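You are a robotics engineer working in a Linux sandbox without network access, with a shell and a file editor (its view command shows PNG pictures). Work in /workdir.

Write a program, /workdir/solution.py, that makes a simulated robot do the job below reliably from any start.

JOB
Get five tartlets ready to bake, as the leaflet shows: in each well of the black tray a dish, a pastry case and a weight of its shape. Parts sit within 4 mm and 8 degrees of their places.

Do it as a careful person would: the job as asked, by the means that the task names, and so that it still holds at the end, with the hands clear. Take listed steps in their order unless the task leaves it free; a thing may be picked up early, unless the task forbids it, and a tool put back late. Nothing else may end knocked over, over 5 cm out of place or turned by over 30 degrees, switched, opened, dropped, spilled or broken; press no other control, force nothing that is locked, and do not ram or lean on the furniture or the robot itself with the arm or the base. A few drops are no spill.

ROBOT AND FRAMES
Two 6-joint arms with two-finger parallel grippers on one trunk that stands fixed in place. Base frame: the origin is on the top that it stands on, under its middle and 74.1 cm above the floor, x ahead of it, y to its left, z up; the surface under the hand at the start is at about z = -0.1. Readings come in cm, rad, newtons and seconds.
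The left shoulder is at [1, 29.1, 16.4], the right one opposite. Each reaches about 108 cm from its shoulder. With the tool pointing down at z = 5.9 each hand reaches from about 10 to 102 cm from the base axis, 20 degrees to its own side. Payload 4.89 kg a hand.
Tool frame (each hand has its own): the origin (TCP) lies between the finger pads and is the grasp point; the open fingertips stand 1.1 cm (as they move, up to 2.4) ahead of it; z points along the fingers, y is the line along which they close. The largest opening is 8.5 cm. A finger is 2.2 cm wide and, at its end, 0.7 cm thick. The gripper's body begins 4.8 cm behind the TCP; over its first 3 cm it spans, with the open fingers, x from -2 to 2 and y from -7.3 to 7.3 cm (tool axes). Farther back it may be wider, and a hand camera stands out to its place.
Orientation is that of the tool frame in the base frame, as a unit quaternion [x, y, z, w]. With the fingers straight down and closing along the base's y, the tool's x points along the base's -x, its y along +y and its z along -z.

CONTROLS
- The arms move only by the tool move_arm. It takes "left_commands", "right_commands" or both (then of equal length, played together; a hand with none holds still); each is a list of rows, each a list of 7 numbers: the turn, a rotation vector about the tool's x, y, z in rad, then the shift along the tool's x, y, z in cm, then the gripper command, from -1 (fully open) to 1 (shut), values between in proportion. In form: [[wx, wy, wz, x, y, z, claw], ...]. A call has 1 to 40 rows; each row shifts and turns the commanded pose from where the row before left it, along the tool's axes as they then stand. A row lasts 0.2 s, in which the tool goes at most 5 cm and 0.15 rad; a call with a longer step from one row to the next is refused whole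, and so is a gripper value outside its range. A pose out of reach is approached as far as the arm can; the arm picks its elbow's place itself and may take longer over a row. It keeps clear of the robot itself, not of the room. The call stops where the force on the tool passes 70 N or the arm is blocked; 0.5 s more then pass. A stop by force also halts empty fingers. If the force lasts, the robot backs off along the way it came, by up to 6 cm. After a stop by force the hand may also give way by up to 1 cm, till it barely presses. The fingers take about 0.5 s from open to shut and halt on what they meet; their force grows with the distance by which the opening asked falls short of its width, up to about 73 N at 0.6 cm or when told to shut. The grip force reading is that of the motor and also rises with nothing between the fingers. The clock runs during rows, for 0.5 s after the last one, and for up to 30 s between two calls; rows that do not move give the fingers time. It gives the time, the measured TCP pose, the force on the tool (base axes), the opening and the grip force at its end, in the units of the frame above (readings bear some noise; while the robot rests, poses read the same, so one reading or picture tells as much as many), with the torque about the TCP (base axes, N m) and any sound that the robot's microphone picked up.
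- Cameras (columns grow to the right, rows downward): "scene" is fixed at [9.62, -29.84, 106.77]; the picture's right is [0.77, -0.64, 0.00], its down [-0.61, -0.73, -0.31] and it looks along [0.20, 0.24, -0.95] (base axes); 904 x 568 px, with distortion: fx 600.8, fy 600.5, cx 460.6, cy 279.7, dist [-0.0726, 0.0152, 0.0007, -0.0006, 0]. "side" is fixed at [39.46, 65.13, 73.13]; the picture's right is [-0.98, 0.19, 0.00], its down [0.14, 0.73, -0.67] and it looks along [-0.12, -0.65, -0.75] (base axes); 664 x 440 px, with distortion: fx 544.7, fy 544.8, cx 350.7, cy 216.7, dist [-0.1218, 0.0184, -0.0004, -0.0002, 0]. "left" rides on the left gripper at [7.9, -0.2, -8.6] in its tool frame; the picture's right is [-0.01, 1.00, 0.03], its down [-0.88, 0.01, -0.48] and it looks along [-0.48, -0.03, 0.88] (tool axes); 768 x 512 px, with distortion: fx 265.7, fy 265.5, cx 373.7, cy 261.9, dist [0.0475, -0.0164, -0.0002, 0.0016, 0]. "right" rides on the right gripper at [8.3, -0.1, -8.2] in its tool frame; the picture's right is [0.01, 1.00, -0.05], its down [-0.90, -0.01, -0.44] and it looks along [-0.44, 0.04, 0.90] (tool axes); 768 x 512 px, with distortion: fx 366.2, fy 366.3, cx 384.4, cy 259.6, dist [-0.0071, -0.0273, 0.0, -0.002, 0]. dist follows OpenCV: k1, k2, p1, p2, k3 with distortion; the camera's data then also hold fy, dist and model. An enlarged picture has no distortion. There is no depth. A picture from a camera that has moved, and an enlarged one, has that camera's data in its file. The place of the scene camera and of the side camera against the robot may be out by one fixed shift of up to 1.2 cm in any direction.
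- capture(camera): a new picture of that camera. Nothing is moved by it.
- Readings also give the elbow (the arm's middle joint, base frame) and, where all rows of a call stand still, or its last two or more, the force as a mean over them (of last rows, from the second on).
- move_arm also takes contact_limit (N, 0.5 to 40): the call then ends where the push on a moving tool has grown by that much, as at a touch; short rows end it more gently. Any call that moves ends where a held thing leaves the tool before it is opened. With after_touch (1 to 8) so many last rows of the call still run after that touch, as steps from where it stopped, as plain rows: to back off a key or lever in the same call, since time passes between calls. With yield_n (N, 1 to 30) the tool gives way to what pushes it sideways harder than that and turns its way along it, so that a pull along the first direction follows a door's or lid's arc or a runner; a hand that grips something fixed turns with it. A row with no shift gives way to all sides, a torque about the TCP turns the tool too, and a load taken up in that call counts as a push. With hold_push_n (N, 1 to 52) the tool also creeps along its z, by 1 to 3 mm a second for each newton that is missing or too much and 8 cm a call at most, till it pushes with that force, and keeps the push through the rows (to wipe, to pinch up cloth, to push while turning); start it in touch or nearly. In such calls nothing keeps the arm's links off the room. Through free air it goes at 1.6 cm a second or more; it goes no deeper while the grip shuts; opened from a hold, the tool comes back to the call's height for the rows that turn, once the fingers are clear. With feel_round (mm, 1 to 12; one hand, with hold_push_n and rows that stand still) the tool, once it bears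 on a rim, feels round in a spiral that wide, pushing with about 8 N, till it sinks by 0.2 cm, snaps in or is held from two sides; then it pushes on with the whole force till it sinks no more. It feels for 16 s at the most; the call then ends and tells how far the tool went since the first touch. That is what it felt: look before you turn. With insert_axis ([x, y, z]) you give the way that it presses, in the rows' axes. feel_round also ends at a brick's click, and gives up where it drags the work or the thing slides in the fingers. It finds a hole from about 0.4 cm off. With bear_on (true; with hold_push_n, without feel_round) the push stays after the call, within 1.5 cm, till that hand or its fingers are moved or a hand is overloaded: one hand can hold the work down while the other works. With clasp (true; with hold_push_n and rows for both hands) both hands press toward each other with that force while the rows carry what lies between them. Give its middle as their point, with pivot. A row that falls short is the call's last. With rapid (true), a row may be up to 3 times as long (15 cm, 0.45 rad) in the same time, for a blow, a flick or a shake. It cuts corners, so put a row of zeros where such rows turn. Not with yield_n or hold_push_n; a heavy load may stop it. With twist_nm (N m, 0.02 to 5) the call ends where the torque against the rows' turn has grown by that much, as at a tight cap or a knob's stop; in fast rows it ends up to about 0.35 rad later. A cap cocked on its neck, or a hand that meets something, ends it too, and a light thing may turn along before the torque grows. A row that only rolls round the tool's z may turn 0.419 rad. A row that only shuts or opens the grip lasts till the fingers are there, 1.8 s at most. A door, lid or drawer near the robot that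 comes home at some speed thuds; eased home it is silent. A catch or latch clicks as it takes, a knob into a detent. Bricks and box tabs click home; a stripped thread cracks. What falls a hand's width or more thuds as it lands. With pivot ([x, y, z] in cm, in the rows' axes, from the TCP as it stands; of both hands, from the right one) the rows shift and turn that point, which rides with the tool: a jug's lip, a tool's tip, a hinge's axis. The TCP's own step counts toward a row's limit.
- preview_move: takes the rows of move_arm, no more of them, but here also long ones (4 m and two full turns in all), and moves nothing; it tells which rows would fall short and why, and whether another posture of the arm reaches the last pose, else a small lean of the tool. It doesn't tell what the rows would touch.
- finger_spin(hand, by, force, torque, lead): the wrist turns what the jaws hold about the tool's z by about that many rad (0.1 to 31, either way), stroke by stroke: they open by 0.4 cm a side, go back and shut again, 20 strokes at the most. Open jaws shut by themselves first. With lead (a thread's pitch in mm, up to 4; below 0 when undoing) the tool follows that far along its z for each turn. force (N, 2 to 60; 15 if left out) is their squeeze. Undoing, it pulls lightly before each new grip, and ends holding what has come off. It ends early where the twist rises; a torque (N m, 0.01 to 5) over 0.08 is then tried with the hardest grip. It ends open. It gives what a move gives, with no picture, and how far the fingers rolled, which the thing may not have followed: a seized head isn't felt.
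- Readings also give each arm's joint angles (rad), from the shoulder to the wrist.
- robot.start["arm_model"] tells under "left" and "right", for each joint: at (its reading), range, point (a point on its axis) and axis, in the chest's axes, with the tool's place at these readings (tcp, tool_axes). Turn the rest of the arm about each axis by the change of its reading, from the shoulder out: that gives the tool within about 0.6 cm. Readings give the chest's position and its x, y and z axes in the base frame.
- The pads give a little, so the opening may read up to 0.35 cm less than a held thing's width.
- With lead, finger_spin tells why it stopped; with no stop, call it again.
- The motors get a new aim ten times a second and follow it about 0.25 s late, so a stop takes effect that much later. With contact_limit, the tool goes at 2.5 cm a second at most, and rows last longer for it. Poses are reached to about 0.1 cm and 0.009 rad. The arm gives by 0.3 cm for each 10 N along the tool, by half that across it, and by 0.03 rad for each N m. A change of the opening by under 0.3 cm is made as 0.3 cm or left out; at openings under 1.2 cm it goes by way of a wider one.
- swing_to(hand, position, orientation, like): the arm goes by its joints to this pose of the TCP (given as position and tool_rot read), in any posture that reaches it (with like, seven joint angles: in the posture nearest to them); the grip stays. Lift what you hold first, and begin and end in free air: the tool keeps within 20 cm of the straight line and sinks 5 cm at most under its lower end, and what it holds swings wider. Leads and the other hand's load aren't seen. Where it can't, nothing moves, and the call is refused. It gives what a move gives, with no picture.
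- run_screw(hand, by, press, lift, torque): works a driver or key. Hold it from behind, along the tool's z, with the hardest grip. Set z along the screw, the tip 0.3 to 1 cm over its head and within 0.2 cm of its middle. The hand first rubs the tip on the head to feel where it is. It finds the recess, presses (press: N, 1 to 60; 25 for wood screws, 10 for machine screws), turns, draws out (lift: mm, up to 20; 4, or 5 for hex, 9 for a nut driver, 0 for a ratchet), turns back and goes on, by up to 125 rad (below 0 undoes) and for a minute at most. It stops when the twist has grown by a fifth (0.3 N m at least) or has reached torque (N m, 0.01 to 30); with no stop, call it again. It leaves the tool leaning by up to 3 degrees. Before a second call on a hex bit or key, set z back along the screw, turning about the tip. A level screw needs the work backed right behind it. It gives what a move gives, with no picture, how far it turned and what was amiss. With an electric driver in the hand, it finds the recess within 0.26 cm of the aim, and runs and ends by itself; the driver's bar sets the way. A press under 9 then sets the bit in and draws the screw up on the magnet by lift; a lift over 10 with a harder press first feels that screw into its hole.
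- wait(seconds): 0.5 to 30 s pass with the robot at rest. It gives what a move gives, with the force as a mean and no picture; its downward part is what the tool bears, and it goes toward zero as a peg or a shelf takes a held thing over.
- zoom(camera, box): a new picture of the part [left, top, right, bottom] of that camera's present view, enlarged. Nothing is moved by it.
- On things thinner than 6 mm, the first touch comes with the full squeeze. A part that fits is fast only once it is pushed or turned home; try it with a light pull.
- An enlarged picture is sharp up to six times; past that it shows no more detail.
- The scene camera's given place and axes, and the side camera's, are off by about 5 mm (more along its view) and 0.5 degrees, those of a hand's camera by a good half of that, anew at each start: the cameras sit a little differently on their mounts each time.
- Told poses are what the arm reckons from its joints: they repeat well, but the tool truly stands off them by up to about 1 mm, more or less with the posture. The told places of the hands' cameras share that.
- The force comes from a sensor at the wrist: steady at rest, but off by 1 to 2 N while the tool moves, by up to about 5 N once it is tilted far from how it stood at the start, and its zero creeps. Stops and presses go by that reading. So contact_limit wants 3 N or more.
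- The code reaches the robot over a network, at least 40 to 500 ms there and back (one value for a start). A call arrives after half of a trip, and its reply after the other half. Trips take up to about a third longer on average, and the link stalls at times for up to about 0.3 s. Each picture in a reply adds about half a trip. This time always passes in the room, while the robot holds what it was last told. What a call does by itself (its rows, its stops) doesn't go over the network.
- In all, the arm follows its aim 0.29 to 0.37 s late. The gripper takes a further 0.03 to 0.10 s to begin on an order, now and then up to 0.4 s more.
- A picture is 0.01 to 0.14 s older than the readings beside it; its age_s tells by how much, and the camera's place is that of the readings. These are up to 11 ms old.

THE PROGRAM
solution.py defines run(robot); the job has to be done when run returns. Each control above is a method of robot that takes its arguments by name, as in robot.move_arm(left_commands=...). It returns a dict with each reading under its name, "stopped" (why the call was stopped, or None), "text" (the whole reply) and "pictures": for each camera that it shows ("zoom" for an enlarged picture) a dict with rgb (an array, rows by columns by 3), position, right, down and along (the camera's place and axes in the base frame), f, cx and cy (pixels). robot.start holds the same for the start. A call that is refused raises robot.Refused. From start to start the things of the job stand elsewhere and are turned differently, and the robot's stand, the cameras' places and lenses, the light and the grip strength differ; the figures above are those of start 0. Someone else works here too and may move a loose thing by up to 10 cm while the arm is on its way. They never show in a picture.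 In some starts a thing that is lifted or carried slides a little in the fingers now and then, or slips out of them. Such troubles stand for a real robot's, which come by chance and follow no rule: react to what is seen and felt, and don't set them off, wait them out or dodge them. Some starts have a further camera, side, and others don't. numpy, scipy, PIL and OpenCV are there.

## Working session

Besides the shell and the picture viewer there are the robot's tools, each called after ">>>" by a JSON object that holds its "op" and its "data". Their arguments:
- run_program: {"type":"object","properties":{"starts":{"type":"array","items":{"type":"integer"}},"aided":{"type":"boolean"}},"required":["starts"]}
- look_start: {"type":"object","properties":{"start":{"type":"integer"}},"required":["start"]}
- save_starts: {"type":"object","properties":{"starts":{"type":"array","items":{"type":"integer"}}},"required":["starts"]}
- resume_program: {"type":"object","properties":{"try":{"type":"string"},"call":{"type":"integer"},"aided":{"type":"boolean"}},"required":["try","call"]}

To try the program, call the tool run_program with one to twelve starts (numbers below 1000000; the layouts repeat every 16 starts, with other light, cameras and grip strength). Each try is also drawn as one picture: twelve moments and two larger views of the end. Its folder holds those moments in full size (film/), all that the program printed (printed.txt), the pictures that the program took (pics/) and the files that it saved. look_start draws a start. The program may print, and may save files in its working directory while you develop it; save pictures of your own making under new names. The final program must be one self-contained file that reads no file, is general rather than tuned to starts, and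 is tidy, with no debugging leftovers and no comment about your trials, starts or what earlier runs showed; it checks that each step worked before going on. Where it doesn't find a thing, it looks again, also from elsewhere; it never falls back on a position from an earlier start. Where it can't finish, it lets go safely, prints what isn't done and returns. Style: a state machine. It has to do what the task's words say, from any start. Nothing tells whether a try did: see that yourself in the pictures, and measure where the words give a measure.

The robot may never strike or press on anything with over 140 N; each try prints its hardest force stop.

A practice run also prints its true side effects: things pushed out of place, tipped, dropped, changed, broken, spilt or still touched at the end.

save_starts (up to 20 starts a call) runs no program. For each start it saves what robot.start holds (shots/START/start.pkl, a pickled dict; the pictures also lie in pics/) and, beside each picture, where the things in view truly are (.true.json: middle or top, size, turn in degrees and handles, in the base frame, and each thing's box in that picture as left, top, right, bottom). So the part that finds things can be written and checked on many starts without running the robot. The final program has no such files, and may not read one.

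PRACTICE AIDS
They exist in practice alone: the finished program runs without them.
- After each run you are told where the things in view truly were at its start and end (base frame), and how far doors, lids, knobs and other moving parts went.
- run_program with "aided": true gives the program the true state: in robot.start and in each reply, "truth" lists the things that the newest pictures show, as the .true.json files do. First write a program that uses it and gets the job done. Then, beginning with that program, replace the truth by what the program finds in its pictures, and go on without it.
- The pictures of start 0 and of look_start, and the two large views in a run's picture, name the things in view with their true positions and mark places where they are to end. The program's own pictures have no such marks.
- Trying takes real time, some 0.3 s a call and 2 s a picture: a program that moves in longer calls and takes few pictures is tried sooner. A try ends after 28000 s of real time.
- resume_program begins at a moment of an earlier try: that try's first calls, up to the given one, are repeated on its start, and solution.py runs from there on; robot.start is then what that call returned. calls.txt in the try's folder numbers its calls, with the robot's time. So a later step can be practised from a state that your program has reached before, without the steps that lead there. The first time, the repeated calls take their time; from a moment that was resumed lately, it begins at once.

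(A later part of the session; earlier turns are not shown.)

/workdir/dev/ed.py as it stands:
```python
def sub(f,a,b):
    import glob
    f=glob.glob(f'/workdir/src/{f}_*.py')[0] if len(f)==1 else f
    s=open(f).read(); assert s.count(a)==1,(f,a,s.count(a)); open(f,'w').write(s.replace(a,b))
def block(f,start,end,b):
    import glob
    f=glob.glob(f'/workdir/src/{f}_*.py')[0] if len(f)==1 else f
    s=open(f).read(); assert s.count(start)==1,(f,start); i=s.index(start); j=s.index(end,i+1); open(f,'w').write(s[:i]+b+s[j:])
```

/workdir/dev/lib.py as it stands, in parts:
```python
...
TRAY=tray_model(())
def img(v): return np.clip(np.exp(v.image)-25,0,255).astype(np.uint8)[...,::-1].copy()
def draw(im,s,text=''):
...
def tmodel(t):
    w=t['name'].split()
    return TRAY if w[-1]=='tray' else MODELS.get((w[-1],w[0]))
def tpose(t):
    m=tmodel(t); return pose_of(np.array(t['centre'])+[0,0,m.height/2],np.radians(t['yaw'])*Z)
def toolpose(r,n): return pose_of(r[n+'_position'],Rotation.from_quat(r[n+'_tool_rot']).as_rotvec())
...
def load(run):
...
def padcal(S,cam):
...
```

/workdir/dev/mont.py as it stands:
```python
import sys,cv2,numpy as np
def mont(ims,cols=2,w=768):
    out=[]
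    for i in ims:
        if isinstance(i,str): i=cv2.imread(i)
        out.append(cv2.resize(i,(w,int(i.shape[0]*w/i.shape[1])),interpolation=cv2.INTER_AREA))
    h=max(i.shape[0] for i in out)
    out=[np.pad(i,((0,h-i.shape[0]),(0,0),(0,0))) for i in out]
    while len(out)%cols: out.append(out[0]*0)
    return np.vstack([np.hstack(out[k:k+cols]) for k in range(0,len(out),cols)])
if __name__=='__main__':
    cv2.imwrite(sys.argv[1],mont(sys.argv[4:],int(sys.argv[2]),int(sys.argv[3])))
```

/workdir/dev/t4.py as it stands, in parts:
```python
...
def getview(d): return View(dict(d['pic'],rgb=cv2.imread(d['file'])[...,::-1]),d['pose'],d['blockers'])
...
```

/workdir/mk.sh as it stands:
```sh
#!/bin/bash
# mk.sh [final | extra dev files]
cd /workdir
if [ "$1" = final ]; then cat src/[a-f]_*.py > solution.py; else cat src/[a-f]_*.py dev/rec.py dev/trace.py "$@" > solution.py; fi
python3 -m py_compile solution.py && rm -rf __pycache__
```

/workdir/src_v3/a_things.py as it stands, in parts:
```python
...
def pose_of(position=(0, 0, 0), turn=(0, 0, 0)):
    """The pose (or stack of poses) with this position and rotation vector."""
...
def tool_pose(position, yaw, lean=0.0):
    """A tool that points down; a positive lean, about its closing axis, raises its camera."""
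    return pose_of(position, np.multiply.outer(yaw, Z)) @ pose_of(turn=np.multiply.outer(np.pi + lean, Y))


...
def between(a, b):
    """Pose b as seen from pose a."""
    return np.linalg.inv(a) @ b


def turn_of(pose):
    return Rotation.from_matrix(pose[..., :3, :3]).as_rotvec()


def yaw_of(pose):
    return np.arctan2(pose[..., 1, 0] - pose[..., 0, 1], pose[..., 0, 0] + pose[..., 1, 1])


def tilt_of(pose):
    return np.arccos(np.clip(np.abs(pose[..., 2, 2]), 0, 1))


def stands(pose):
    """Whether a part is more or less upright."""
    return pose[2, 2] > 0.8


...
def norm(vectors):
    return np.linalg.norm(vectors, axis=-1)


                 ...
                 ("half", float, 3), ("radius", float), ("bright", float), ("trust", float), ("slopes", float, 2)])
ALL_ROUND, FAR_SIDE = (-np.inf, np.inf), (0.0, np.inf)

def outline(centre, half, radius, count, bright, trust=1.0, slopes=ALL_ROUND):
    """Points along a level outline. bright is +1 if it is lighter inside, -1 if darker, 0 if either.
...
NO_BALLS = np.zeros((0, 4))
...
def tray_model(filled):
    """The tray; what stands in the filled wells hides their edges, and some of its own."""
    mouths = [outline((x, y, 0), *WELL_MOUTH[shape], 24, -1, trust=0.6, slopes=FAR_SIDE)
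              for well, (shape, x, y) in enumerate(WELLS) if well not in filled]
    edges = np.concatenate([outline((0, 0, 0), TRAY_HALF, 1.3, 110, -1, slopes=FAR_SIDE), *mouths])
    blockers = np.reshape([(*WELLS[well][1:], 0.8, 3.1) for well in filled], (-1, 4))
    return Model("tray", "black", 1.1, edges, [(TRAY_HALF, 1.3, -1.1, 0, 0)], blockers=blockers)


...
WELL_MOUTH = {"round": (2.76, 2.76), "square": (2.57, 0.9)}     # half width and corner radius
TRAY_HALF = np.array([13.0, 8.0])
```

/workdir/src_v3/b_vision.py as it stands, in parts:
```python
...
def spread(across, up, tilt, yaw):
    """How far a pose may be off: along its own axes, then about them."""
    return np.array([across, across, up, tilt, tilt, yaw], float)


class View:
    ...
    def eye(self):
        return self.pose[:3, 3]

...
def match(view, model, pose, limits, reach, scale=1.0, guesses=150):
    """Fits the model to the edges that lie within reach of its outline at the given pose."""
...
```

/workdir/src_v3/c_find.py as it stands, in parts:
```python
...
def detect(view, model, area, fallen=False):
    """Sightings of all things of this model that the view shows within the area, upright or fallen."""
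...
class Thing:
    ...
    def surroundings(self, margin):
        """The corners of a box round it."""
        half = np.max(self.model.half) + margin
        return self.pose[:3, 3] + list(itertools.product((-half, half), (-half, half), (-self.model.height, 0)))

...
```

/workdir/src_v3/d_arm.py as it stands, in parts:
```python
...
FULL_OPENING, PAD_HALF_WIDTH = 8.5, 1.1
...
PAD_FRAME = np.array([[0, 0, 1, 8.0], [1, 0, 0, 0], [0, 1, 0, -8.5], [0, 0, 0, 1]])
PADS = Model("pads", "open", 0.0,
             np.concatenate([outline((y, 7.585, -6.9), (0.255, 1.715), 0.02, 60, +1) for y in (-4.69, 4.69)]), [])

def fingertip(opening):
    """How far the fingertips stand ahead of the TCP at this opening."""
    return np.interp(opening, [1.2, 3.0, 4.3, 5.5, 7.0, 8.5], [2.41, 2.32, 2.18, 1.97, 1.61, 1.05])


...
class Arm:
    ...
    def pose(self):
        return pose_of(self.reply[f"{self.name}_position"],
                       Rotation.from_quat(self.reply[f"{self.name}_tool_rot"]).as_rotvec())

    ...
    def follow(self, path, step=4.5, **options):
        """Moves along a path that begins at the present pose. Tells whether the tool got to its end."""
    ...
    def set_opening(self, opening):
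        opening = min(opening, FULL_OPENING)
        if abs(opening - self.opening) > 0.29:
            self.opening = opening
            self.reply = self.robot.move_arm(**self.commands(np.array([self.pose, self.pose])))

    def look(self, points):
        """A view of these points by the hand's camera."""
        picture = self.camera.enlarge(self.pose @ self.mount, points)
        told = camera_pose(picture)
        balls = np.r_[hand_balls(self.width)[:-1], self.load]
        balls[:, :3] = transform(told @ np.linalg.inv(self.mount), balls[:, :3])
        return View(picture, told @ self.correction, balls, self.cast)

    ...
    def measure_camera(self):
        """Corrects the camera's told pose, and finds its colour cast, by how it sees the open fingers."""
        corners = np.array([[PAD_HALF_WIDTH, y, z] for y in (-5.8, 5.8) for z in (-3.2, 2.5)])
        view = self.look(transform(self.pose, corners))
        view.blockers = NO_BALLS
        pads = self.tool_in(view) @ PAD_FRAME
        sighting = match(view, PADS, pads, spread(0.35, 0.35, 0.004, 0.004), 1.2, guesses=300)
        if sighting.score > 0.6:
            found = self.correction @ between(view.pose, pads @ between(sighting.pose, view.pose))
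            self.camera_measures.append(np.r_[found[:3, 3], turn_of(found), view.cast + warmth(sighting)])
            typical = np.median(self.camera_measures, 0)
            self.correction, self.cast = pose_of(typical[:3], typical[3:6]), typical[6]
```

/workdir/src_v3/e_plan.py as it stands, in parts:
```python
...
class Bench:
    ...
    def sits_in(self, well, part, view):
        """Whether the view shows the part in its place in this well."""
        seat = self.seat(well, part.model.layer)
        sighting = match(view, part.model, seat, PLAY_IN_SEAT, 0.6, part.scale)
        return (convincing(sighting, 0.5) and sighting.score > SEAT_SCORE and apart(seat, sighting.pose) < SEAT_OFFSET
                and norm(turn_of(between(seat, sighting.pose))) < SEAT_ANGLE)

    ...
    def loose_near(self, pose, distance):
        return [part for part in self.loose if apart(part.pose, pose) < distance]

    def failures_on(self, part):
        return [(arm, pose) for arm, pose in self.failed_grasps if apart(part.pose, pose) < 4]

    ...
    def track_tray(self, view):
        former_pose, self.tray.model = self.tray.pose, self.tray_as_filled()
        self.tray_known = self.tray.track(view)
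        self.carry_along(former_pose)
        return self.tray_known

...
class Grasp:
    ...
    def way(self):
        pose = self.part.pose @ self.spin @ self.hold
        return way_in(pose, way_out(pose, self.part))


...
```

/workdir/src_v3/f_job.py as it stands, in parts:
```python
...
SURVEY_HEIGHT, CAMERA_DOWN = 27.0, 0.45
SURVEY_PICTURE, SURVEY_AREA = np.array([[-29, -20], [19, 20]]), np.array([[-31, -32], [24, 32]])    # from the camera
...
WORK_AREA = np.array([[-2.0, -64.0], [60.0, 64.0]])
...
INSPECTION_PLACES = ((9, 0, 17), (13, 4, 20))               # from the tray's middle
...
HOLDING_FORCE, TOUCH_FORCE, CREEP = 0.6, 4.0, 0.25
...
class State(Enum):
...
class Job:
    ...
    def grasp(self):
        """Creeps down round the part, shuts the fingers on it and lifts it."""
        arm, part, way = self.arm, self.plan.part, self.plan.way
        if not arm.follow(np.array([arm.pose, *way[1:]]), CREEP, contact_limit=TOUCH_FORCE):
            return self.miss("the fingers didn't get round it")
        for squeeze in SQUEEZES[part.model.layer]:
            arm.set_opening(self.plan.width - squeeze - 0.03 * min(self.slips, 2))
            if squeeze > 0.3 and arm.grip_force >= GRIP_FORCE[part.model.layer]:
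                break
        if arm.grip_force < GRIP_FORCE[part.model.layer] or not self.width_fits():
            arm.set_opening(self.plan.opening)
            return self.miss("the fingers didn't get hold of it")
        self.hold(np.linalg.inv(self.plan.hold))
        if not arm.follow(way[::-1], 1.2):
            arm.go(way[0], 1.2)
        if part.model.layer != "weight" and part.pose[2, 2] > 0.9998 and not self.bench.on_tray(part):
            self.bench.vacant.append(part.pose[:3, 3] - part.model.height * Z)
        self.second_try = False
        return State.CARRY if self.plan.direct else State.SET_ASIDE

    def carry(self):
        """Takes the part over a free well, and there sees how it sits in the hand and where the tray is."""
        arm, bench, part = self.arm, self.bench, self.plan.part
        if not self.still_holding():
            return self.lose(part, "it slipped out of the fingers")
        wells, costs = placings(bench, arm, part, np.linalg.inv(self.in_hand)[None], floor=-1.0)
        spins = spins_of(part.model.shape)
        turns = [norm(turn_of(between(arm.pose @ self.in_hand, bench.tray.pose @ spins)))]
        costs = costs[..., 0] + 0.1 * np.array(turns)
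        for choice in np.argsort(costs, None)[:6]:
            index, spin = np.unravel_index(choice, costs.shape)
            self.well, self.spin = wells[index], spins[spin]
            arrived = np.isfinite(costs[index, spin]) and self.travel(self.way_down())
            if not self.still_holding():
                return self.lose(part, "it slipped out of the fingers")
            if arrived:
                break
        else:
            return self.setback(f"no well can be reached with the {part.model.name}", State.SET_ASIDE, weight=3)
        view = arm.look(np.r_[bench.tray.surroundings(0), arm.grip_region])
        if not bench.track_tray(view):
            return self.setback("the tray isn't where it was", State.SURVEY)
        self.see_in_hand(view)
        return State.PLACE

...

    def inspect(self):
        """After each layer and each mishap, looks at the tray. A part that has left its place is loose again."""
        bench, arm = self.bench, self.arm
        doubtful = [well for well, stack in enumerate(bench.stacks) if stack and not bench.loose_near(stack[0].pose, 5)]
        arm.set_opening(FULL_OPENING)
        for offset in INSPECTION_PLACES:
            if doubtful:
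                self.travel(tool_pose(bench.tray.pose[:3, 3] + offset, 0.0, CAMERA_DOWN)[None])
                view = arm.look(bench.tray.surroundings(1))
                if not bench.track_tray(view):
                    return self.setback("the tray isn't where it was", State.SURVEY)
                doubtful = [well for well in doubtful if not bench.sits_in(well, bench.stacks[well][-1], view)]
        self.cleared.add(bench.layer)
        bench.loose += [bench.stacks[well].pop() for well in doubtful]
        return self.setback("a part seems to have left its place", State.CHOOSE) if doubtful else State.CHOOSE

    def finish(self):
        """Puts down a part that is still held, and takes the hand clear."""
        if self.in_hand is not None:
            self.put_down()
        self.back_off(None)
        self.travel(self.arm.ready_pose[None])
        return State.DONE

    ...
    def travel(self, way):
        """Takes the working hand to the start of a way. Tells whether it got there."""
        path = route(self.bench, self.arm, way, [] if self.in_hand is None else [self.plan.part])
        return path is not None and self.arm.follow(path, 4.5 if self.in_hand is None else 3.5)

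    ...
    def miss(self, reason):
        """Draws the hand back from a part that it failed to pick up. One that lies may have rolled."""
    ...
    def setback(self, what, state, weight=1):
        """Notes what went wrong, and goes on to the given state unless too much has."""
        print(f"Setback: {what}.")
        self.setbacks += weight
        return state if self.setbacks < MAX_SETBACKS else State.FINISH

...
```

View /workdir/dev/a.png

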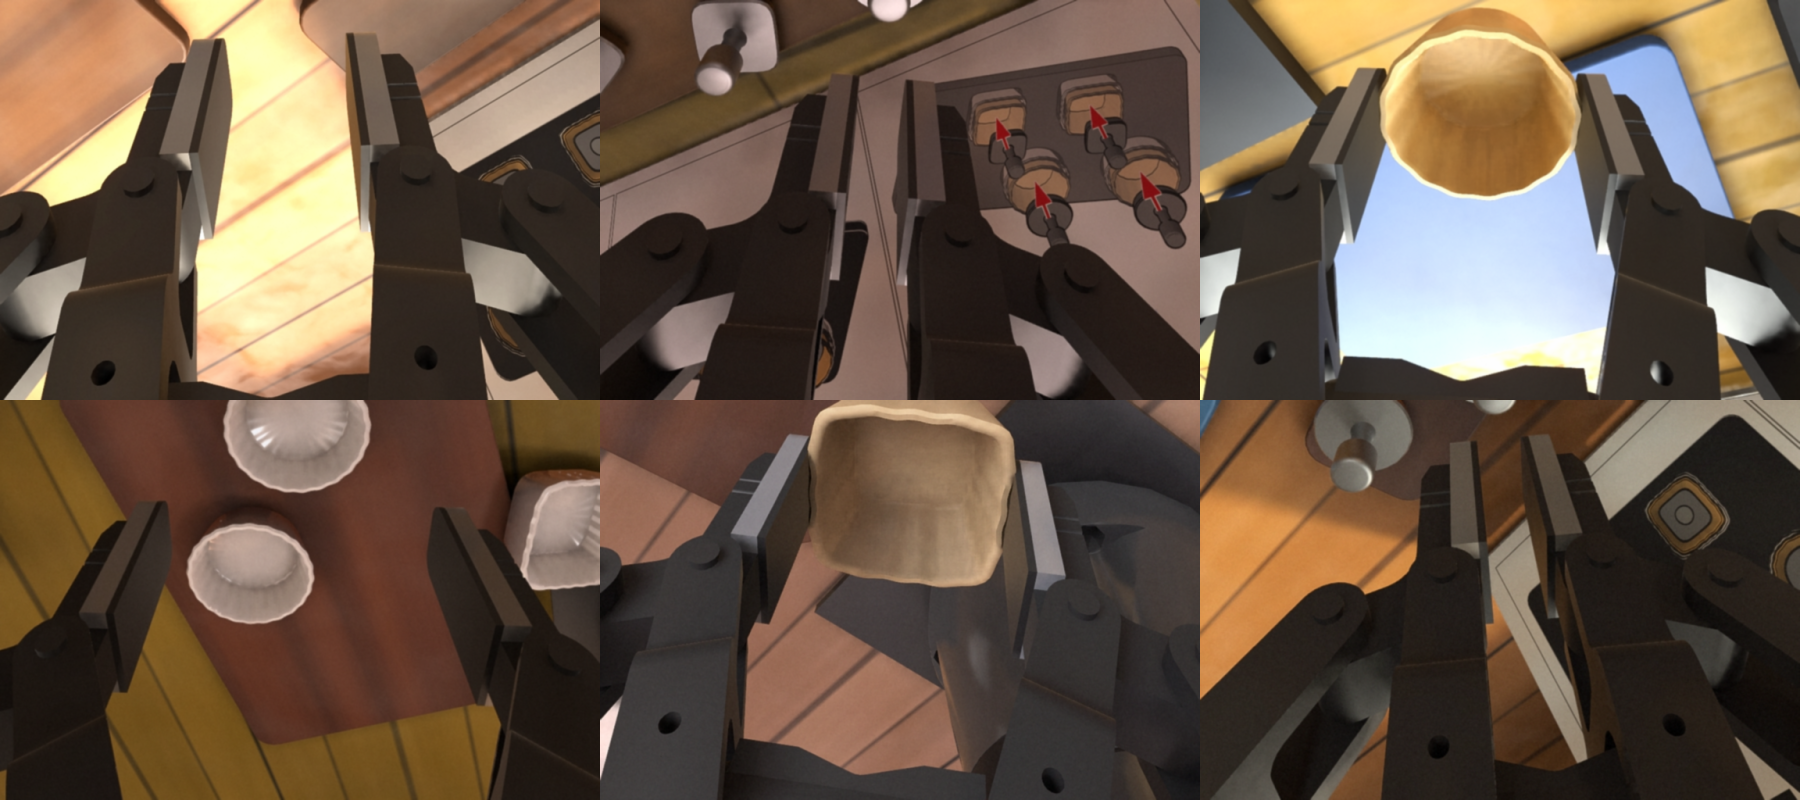

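```bash
cd /workdir/dev && export OMP_NUM_THREADS=1 OPENBLAS_NUM_THREADS=1 && python3 - <<'E'
from ed import *
sub('a','ALL_ROUND, FAR_SIDE = (-np.inf, np.inf), (0.0, np.inf)','ALL_ROUND, FAR_SIDE, NEAR_SIDE = (-np.inf, np.inf), (0.0, np.inf), (-np.inf, 0.0)')
sub('a','*WELL_MOUTH[shape], 24, -1, trust','*WELL_MOUTH[shape], 24, 0, trust')
sub('a','''    edges = np.concatenate([outline((0, 0, 0), TRAY_HALF, 1.3, 110, -1, slopes=FAR_SIDE), *mouths])
''','''    edges = np.concatenate([outline((0, 0, 0), TRAY_HALF, 1.3, 110, -0.3, slopes=FAR_SIDE),
                            outline((0, 0, -1.1), TRAY_HALF, 1.3, 110, -1, trust=0.8, slopes=NEAR_SIDE), *mouths])
''')
sub('f','''        if not bench.track_tray(view):
            return self.setback("the tray isn't where it was", State.SURVEY)
        self.see''','''        if not bench.track_tray(view):
            return self.setback("the tray doesn't show where it was", State.INSPECT, weight=3)
        self.see''')
block('f','    def inspect(self):','    def finish(self):','''    def inspect(self):
        """After each layer and each mishap, looks at the tray. A part that has left its place is loose again."""
        bench, doubtful = self.bench, []
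        if self.in_hand is None:
            self.arm.set_opening(FULL_OPENING)
            doubtful = bench.uncovered_stacks()
        for offset in INSPECTION_PLACES:
            if doubtful or not bench.tray_known:
                self.travel(tool_pose(bench.tray.pose[:3, 3] + offset, 0.0, CAMERA_DOWN)[None])
                view = self.arm.look(bench.tray.surroundings(1))
                if bench.track_tray(view):
                    doubtful = [well for well in doubtful if not bench.sits_in(well, bench.stacks[well][-1], view)]
        if not bench.tray_known:
            return self.setback("the tray isn't where it was", State.SURVEY)
        self.cleared.add(bench.layer)
        bench.loose += [bench.stacks[well].pop() for well in doubtful]
        return self.setback("a part seems to have left its place", State.CHOOSE) if doubtful else State.CHOOSE

''')
sub('e','''    def failures_on(self, part):''','''    def uncovered_stacks(self):
        """The wells that hold something, and on which no loose part lies."""
        return [well for well, stack in enumerate(self.stacks) if stack and not self.loose_near(stack[0].pose, 5)]

    def failures_on(self, part):''')
E
cat > t7.py <<'E'
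# detection of a filled tray in later survey views; tracking stats
from t4 import *
R=[]
for d in D:
    if d['tag']!='survey' and d['pic']['f']<700:
        g=match(getview(d),tray_model(d['filled']),d['P'],spread(0.4,0.1,0.002,0.03),0.9); e=between(d['P'],g.pose); R.append((g.score,g.visible,norm(e[:2,3]),int(d['n']),d['i']))
R=np.array(R); print(len(R),R[R[:,0].argsort()[:4]].tolist(),R[R[:,1].argsort()[:4]].round(2).tolist(),R[R[:,2].argsort()[-4:]].round(2).tolist(),sep='\n')
for d in sorted(glob.glob('/workdir/runs/02[14]*')):
    L,S=load(d); cal={c:padcal(S,c) for c in('left','right')}; o=[]
    for s in S:
        P=[tpose(t) for t in s.truth if tmodel(t) is TRAY]
        if s.tag=='survey' and P and min(s.extra['filled'])>0 and abs(s.tool[1,3]-P[0][1,3])<22 and len(o)<5:
            v=s.view(cal[s.cam][0]); o.append([(round(float(g.score),2),round(float(norm((g.pose-P[0])[:3,3])),1)) for g in detect(v,tray_model((0,1,2,3,4)),np.clip(v.eye[:2]+SURVEY_AREA,*WORK_AREA))])
    if o: print(d[-7:],o)
E
python3 t7.py | cut -c1-260; sed -n '/round weight has to be found again: it was set down/,$p' ../runs/024_start89/notes.txt | grep -v "SEAT\|inspect\|INSPECT\|SETBACK\|grasp -> SEARCH" | head -22 | cut -c1-150
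```

```text
322
[[0.0, 0.0, 0.0, 87.0, 276.0], [0.0, 0.0, 0.0, 58.0, 316.0], [0.0, 0.0, 0.0, 61.0, 139.0], [0.0, 0.0, 0.0, 90.0, 96.0]]
[[0.0, 0.0, 0.0, 87.0, 276.0], [0.0, 0.0, 0.0, 58.0, 316.0], [0.0, 0.0, 0.0, 90.0, 96.0], [0.0, 0.0, 0.0, 61.0, 139.0]]
[[0.52, 0.79, 0.32, 89.0, 647.0], [0.6, 0.58, 0.35, 89.0, 99.0], [0.53, 0.75, 0.39, 89.0, 164.0], [0.63, 0.43, 0.39, 89.0, 208.0]]
start87 [[(0.81, 0.2)], [(0.77, 0.2)], [(0.79, 0.2), (0.46, 4.6)], [(0.83, 0.2), (0.48, 4.6)], [(0.81, 0.2), (0.47, 4.6)]]
start90 [[(0.72, 0.2), (0.46, 2.0)], [(0.75, 0.3)], [(0.67, 0.3), (0.48, 28.9)], [(0.68, 0.3), (0.46, 29.0)], [(0.63, 0.3)]]
start91 [[(0.74, 0.2), (0.55, 30.2)], [(0.73, 0.2), (0.45, 3.8)], [(0.77, 0.2), (0.55, 30.2)], [(0.79, 0.2)], [(0.81, 0.2), (0.47, 4.0)]]
start89 [[(0.74, 0.6)], [(0.79, 0.1), (0.43, 5.4)]]
[622 t=1106] set_aside -> SEARCH 
[632 t=1118] search -> CHOOSE missing 0 round weight [45.42  9.96  2.11] 129 ev0.84;
[632 t=1118]    TILTED [('round pastry weight', [46.2, 10.0, 1.5], 130)] missing 0
[638 t=1129] choose -> APPROACH right round weight [ 24.94 -20.1    4.58] tilt 0 cost 0.00 lean 0.00 open 3.2
[641 t=1132] approach -> GRASP [ 24.96 -20.05   4.47] tilt 0 scale 0.999 [0.67 0.71 0.72 0.89 0.89]
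[644 t=1140] grasp -> CARRY w 1.44 F 34.5
[647 t=1143]    HELD round weight 0.79 0.74 [ 0.07 -0.01 -0.08] [-0.1  0.9  0. ]
[647 t=1143] carry -> PLACE well 2 inhand [ 0.07 -0.01 -0.08] [-0.07  0.89  0.  ] F 34.3 tray [26.41  1.59  0.87] -102.8 1.000 [[0.61 0.78]]
[651 t=1153] place -> CHECK 
[652 t=1153] check -> CHOOSE 
[655 t=1162] choose -> APPROACH right round weight [47.68  9.88  0.25] tilt 129 cost 8.67 lean 0.94 open 3.2
[658 t=1164] approach -> GRASP [47.67  9.91  0.34] tilt 130 scale 0.989 [0.62 0.63 0.63 0.76 0.77]
[659 t=1168] STOP stopped in row 9 (right hand): the force on the tool changed by as much as was asked; the commanded pose now l
[670 t=1182] search -> CHOOSE missing 0 round weight [45.44  9.96  2.06] 130 ev0.88;
[670 t=1182]    TILTED [('round pastry weight', [46.2, 10.0, 1.5], 130)] missing 0
[680 t=1205] choose -> APPROACH left round weight [47.69  9.87  0.2 ] tilt 130 cost 9.66 lean 0.94 open 3.2
[683 t=1208] approach -> GRASP [47.68  9.91  0.44] tilt 130 scale 0.986 [0.62 0.63 0.68 0.77 0.79]
[684 t=1212] STOP stopped in row 9 (left hand): the force on the tool changed by as much as was asked; the commanded pose now li
[695 t=1226] search -> CHOOSE missing 0 round weight [45.52 10.07  2.15] 129 ev1.02;
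[695 t=1226]    TILTED [('round pastry weight', [46.2, 10.0, 1.5], 130)] missing 0
[701 t=1239] choose -> APPROACH left round weight [47.78 10.01  0.31] tilt 129 cost 10.19 lean 0.94 open 3.2
[704 t=1242] approach -> GRASP [47.73  9.95  0.38] tilt 129 scale 0.987 [0.66 0.69 0.72 0.76 0.75]
```

```bash
cd /workdir/dev && export OMP_NUM_THREADS=1 OPENBLAS_NUM_THREADS=1 && python3 - <<'E'
from lib import *
L,S=load('024_start89'); o=[]
for i,l in enumerate(L):
    if l.get('tag')=='grasp' and l['kw'].get('contact_limit') and l['reply']['stopped']:
        n=[k for k in l['kw'] if 'comm' in k][0][:-9]; R=np.array(l['kw'][n+'_commands']); j=max(k for k in range(i) if L[k]['call']=='move_arm')
        p=toolpose(l['reply'],n); o.append((i,round(float(norm(R[:,3:6].sum(0))-norm((p-toolpose(L[j]['reply'],n))[:3,3])),2),int(np.degrees(tilt_of(p)))))
print(o)
for r in ('024_start89','021_start89'):
  L,S=load(r); ims=[]
  for s in S:
    if s.tag=='pads':
        v=s.view(); v.blockers=NO_BALLS; P=s.tool@PAD_FRAME; g=match(v,PADS,P,spread(0.35,0.35,0.004,0.004),1.2,guesses=300); C=between(v.pose,P@between(g.pose,v.pose)); print(s.cam,round(g.score,2),C[:3,3],np.degrees(turn_of(C)))
  break
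cal={c:padcal(S,c) for c in('left','right')}
for s in S:
    if s.i in (99,164,208,647):
        P=[tpose(t) for t in s.truth if tmodel(t) is TRAY][0]; v=s.view(cal[s.cam][0]); g=match(v,tray_model(tuple(np.flatnonzero(s.extra['filled']))),P,spread(0.4,0.1,0.002,0.03),0.9); print(s.i,s.cam,(g.pose-P)[:3,3],np.degrees(yaw_of(g.pose)),v.eye); ims.append(draw(img(v),g))
cv2.imwrite('a.png',mont(ims,2,800))
E
grep -o "tray \[.*" ../runs/024_start89/notes.txt | head -8; grep -B9 "left its place" ../runs/024_start{89,94}/notes.txt | grep SEAT | cut -d: -f2- | cut -c30-130 | awk '$6<0.56'
```

```text
[(430, 1.33, 4), (455, 1.27, 5), (486, 0.32, 24), (511, 0.32, 25), (532, 1.16, 8), (557, 1.31, 7), (591, 0.31, 7), (659, 1.06, 7), (684, 0.99, 6), (705, 1.05, 5), (730, 1.08, 8), (751, 1.06, 7), (776, 1.05, 7), (797, 0.88, 11), (822, 0.73, 7), (847, 0.6, 6), (872, 0.82, 6), (897, 0.54, 7), (922, 0.79, 7), (943, 0.35, 3), (968, 0.18, 7), (989, 0.37, 7), (1014, 0.63, 5)]
left 0.88 [ 0.11  0.15 -0.23] [-0.    0.03  0.1 ]
left 0.82 [ 0.11  0.16 -0.19] [0.   0.04 0.08]
right 0.66 [-0.1  -0.5  -0.27] [0.03 0.   0.01]
right 0.69 [-0.1  -0.52 -0.34] [0.02 0.   0.01]
left 0.84 [ 0.14  0.12 -0.24] [0.01 0.02 0.05]
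right 0.8 [-0.11 -0.28 -0.85] [0.   0.03 0.03]
99 right [-0.23 -0.26 -0.14] -102.78969577721648 [27.91  1.49 19.3 ]
164 right [-0.31  0.23 -0.05] -102.82860974140011 [19.78 -5.5  20.29]
208 right [-0.47 -0.31  0.02] -102.73824379486724 [20.72 -1.82 20.22]
647 right [-0.31  0.07 -0.03] -102.78228839153995 [ 19.77 -10.17  21.42]
tray [26.38  1.56  0.85] -102.5 1.002 [[0.7  0.51]]
tray [26.43  1.6   0.95] -102.5 0.998 [[0.73 0.44]]
tray [26.42  1.59  0.93] -102.5 0.999 [[0.62 0.61]]
tray [26.41  1.59  0.93] -102.6 0.998 [[0.7  0.57]]
tray [26.41  1.6   0.91] -102.8 0.998 [[0.64 0.69]]
tray [26.39  1.6   0.87] -102.8 0.999 [[0.6  0.75]]
tray [26.39  1.59  0.9 ] -102.8 0.998 [[0.6  0.35]]
tray [26.38  1.59  0.9 ] -102.8 0.998 [[0.54 0.41]]
```

View /workdir/dev/a.png

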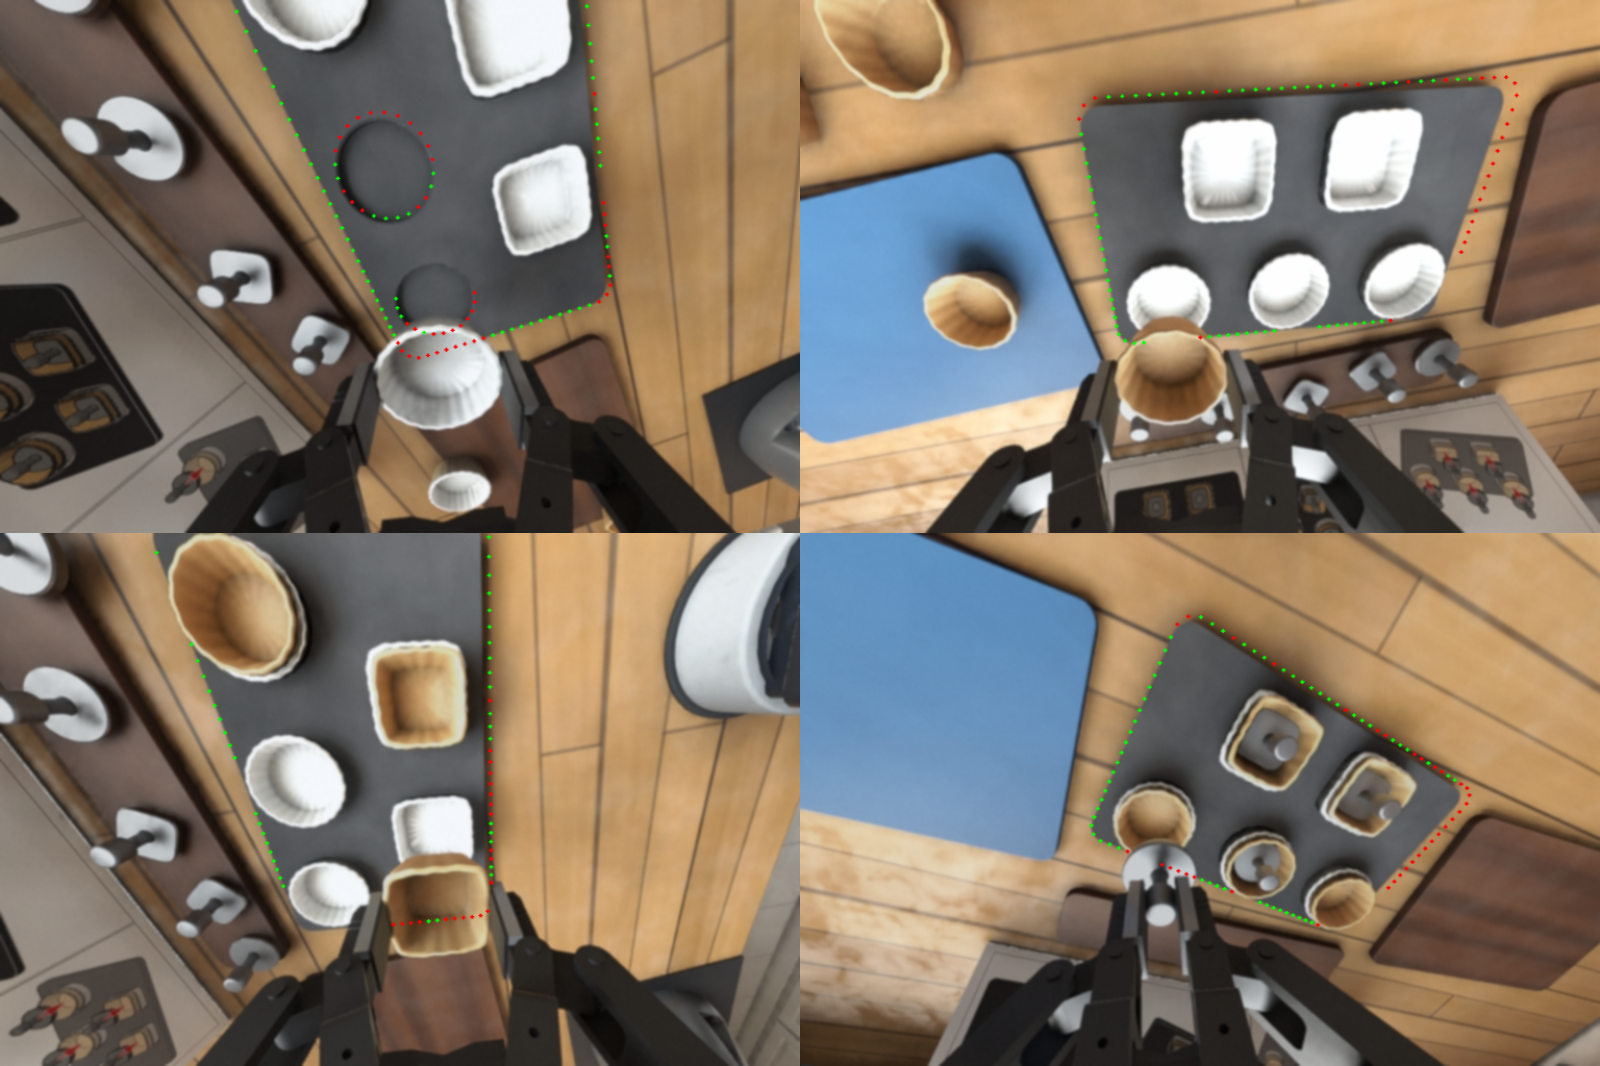

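```bash
cd /workdir/dev && export OMP_NUM_THREADS=1 OPENBLAS_NUM_THREADS=1 && cat > p1.py <<'E'
from lib import *
seen=set(); A=[]; LIM={'old':(spread(0.35,0.35,0.004,0.004),300,1.2),'new':(spread(0.45,0.8,0.004,0.004),600,1.4)}[sys.argv[1]]
for d in sum((sorted(glob.glob('/workdir/runs/'+p)) for p in ('024*','021*','020*','014*','013*','012*','011*','010*','009*')),[]):
    n=d.split('start')[1]
    if n in seen: continue
    try: L,S=load(d)
    except Exception: continue
    seen.add(n)
    for cam in('left','right'):
        M=[]
        for s in S:
            if s.tag=='pads' and s.cam==cam:
                v=s.view(); v.blockers=NO_BALLS; P=s.tool@PAD_FRAME; g=match(v,PADS,P,LIM[0],LIM[2],guesses=LIM[1]); C=between(v.pose,P@between(g.pose,v.pose)); M.append(np.r_[g.score,C[:3,3]])
        if M:
            M=np.array(M); A.append(np.r_[M[M[:,0].argmax()],M[:,0].min()])
            if np.ptp(M[:,1:],axis=0).max()>.13: print(n,cam,M.round(2).tolist())
A=np.array(A); print(sys.argv[1],len(A),'sd',A.std(0),'max',np.abs(A).max(0),'best score low',np.sort(A[:,0])[:4],'worst',np.sort(A[:,4])[:4])
E
python3 p1.py old > o1 & python3 p1.py new > o2; wait; cat o1 o2
```

```text
89 right [[0.66, -0.1, -0.5, -0.27], [0.69, -0.1, -0.52, -0.34], [0.8, -0.11, -0.28, -0.85]]
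old 72 sd [0.02 0.18 0.16 0.26 0.05] max [0.91 0.48 0.39 0.85 0.86] best score low [0.8  0.81 0.83 0.84] worst [0.55 0.62 0.66 0.78]
89 right [[0.66, -0.11, -0.51, -0.26], [0.7, -0.1, -0.53, -0.34], [0.8, -0.11, -0.28, -0.86]]
51 right [[0.66, 0.44, 0.09, -0.39], [0.84, 0.42, -0.18, 0.05], [0.83, 0.38, -0.14, 0.07]]
new 72 sd [0.02 0.18 0.16 0.26 0.05] max [0.91 0.49 0.39 0.86 0.86] best score low [0.8  0.81 0.83 0.84] worst [0.55 0.62 0.66 0.66]
```

```bash
cd /workdir/dev && export OMP_NUM_THREADS=1 OPENBLAS_NUM_THREADS=1 && python3 - <<'E'
from lib import *
L,S=load('024_start89'); ims=[]
for s in S:
    if s.tag=='pads' and s.cam=='right':
        P=s.tool@PAD_FRAME; o=[]
        for c in ([0,0,0],[-.11,-.28,-.85]):
            v=s.view(pose_of(c)); v.blockers=NO_BALLS; g=match(v,PADS,P,spread(0.35,0.35,0.004,0.004),1.2,guesses=300); C=pose_of(c)@between(v.pose,P@between(g.pose,v.pose)); o.append((round(g.score,2),C[:3,3])); ims.append(draw(img(v),g))
        print(o)
cv2.imwrite('a.png',mont(ims[:2],2,768))
E
```

```text
[(np.float64(0.66), array([-0.1 , -0.5 , -0.27])), (np.float64(0.79), array([-0.06, -0.24, -0.83]))]
[(np.float64(0.69), array([-0.1 , -0.52, -0.34])), (np.float64(0.89), array([-0.06, -0.28, -0.88]))]
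[(np.float64(0.8), array([-0.11, -0.28, -0.85])), (np.float64(0.8), array([-0.11, -0.28, -0.86]))]
```

View /workdir/dev/a.png

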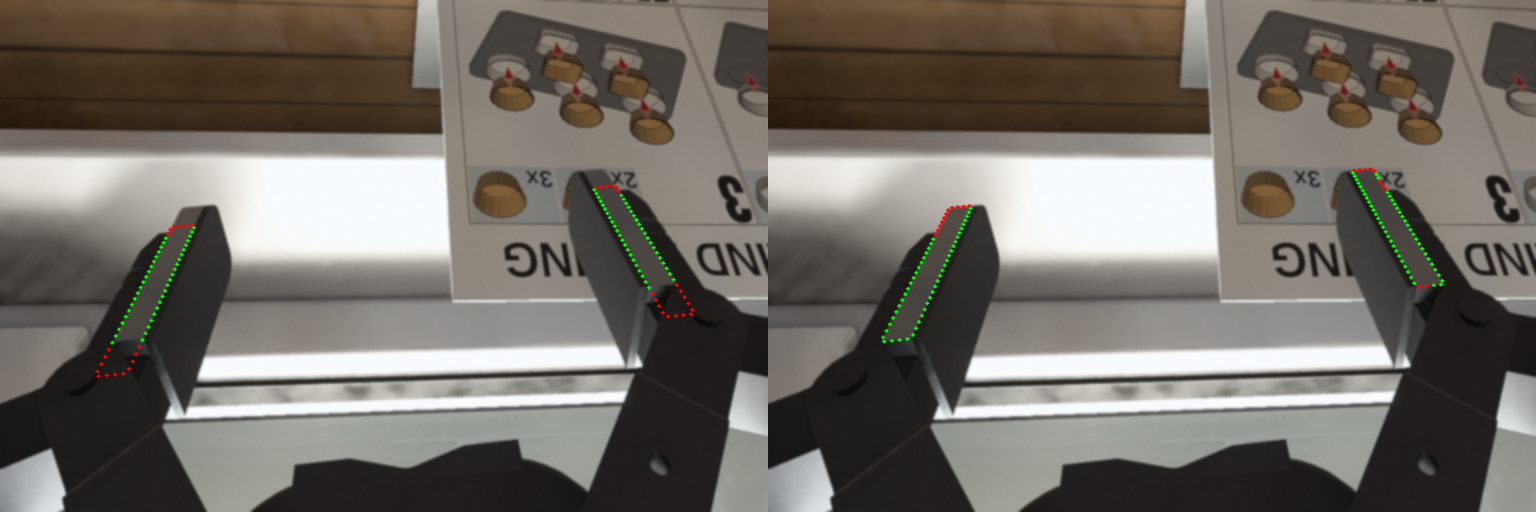

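```bash
cd /workdir/dev && export OMP_NUM_THREADS=1 OPENBLAS_NUM_THREADS=1 && python3 - <<'E'
from ed import *
sub('d','''def fingertip(opening):''','''def find_pads(view, pose):
    """The pads near this pose. They are long and narrow, so the fit starts from several places along them."""
    sightings = [match(view, PADS, pose @ pose_of(along * Y), spread(0.35, 0.4, 0.004, 0.004), 1.2)
                 for along in np.linspace(-0.9, 0.9, 7)]
    return max(sightings, key=lambda sighting: sighting.score)


def fingertip(opening):''')
sub('d','match(view, PADS, pads, spread(0.35, 0.35, 0.004, 0.004), 1.2, guesses=300)','find_pads(view, pads)')
sub('lib.py','match(v,PADS,P,spread(0.35,0.35,0.004,0.004),1.2,guesses=300)','find_pads(v,P)')
s=open('p1.py').read()
s=s.replace("v=s.view(); v.blockers=NO_BALLS; P=s.tool@PAD_FRAME; g=match(v,PADS,P,LIM[0],LIM[2],guesses=LIM[1]); C=between(v.pose,P@between(g.pose,v.pose)); M.append(np.r_[g.score,C[:3,3]])",
"c=pose_of(rng.normal(0,[.18,.18,.3])*(sys.argv[1]=='new')); v=s.view(c); v.blockers=NO_BALLS; P=s.tool@PAD_FRAME; t0=time.time(); g=find_pads(v,P); dt=time.time()-t0; C=c@between(v.pose,P@between(g.pose,v.pose)); M.append(np.r_[g.score,C[:3,3]])").replace("seen=set();","rng=np.random.default_rng(0); seen=set();")+"print(dt)\n"
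open('p1.py','w').write(s)
E
python3 p1.py old > o1 & python3 p1.py new > o2; wait; cat o1 o2; for n in 88 95; do grep -B7 "didn't go in" ../runs/024_start$n/notes.txt | grep -v "HELD\|SEAT" | cut -c1-150 | head -14; done
```

```text
old 72 sd [0.02 0.18 0.16 0.26 0.04] max [0.91 0.48 0.38 0.87 0.86] best score low [0.81 0.84 0.84 0.84] worst [0.55 0.62 0.78 0.78]
0.18959522247314453
new 72 sd [0.02 0.18 0.16 0.26 0.04] max [0.91 0.48 0.38 0.88 0.86] best score low [0.81 0.83 0.84 0.84] worst [0.55 0.62 0.78 0.78]
0.18947696685791016
[152 t=271] inspect -> CHOOSE 
[155 t=278] choose -> APPROACH left square dish [15.44 56.62  1.84] tilt 0 cost 1.37 lean 0.40 open 7.2
[158 t=280] approach -> GRASP [15.52 56.56  1.95] tilt 0 scale 0.994 [0.73 0.75 0.82 0.78 0.75]
[161 t=288] grasp -> CARRY w 5.47 F 23.3
[164 t=293] carry -> PLACE well 3 inhand [ 0.05  0.   -0.19] [ 0.04 -1.84  0.15] F 22.4 tray [27.12  8.05  0.79] -95.7 1.007 [[0.63 0.63]]
[166 t=299] STOP stopped in row 10 (left hand): the force on the tool changed by as much as was asked; the commanded pose now l
[167 t=302] SETBACK the square dish didn't go in
[167 t=302] place -> CARRY 
[170 t=304] carry -> PLACE well 3 inhand [ 0.05  0.   -0.22] [ 0.04 -2.51 -0.01] F 22.5 tray [27.11  8.06  0.79] -95.6 1.007 [[0.63 0.63]]
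[172 t=310] STOP stopped in row 11 (left hand): the force on the tool changed by as much as was asked; the commanded pose now l
[173 t=312] SETBACK the square dish didn't go in
[447 t=796] inspect -> CHOOSE 
[450 t=802] choose -> APPROACH left square weight [ 20.96 -24.67   3.08] tilt 0 cost 0.01 lean 0.00 open 3.2
[453 t=805] approach -> GRASP [ 20.95 -24.73   3.3 ] tilt 0 scale 0.991 [0.69 0.75 0.76 0.81 0.79]
[456 t=813] grasp -> CARRY w 1.47 F 16.6
[459 t=816] carry -> PLACE well 4 inhand [-0.02  0.06  0.05] [0.38 1.59 0.34] F 17.2 tray [26.71 -7.4   0.72] -83.1 0.994 [[0.76 0.48]]
[461 t=821] STOP stopped in row 9 (left hand): the force on the tool changed by as much as was asked; the commanded pose now li
[462 t=824] SETBACK the square weight didn't go in
[462 t=824] place -> CARRY 
[465 t=826] carry -> PLACE well 4 inhand [-0.02  0.07  0.05] [0.31 2.17 0.33] F 17.2 tray [26.72 -7.47  0.75] -83.0 0.993 [[0.79 0.46]]
[467 t=832] STOP stopped in row 10 (left hand): the force on the tool changed by as much as was asked; the commanded pose now l
[468 t=834] SETBACK the square weight didn't go in
--
[486 t=866] inspect -> CHOOSE 
[489 t=872] choose -> APPROACH left square weight [ 19.89 -30.06   3.11] tilt 0 cost 0.01 lean 0.00 open 3.2
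```

```bash
cd /workdir/dev && python3 - <<'E'
from ed import *
sub('f','''        if not arm.follow(np.array([arm.pose, *way[1:]]), CREEP, contact_limit=TOUCH_FORCE):
            return self.miss("the fingers didn't get round it")''','''        touched = not arm.follow(np.array([arm.pose, *way[1:]]), CREEP, contact_limit=TOUCH_FORCE)
        if touched and (stands(part.pose) or norm((arm.pose - way[2])[:3, 3]) > 0.4):
            return self.miss("the fingers didn't get round it")''')
E
cd ..; ./mk.sh; rm -rf src_v3; cp -r src src_v3
```

```text
(no output)
```

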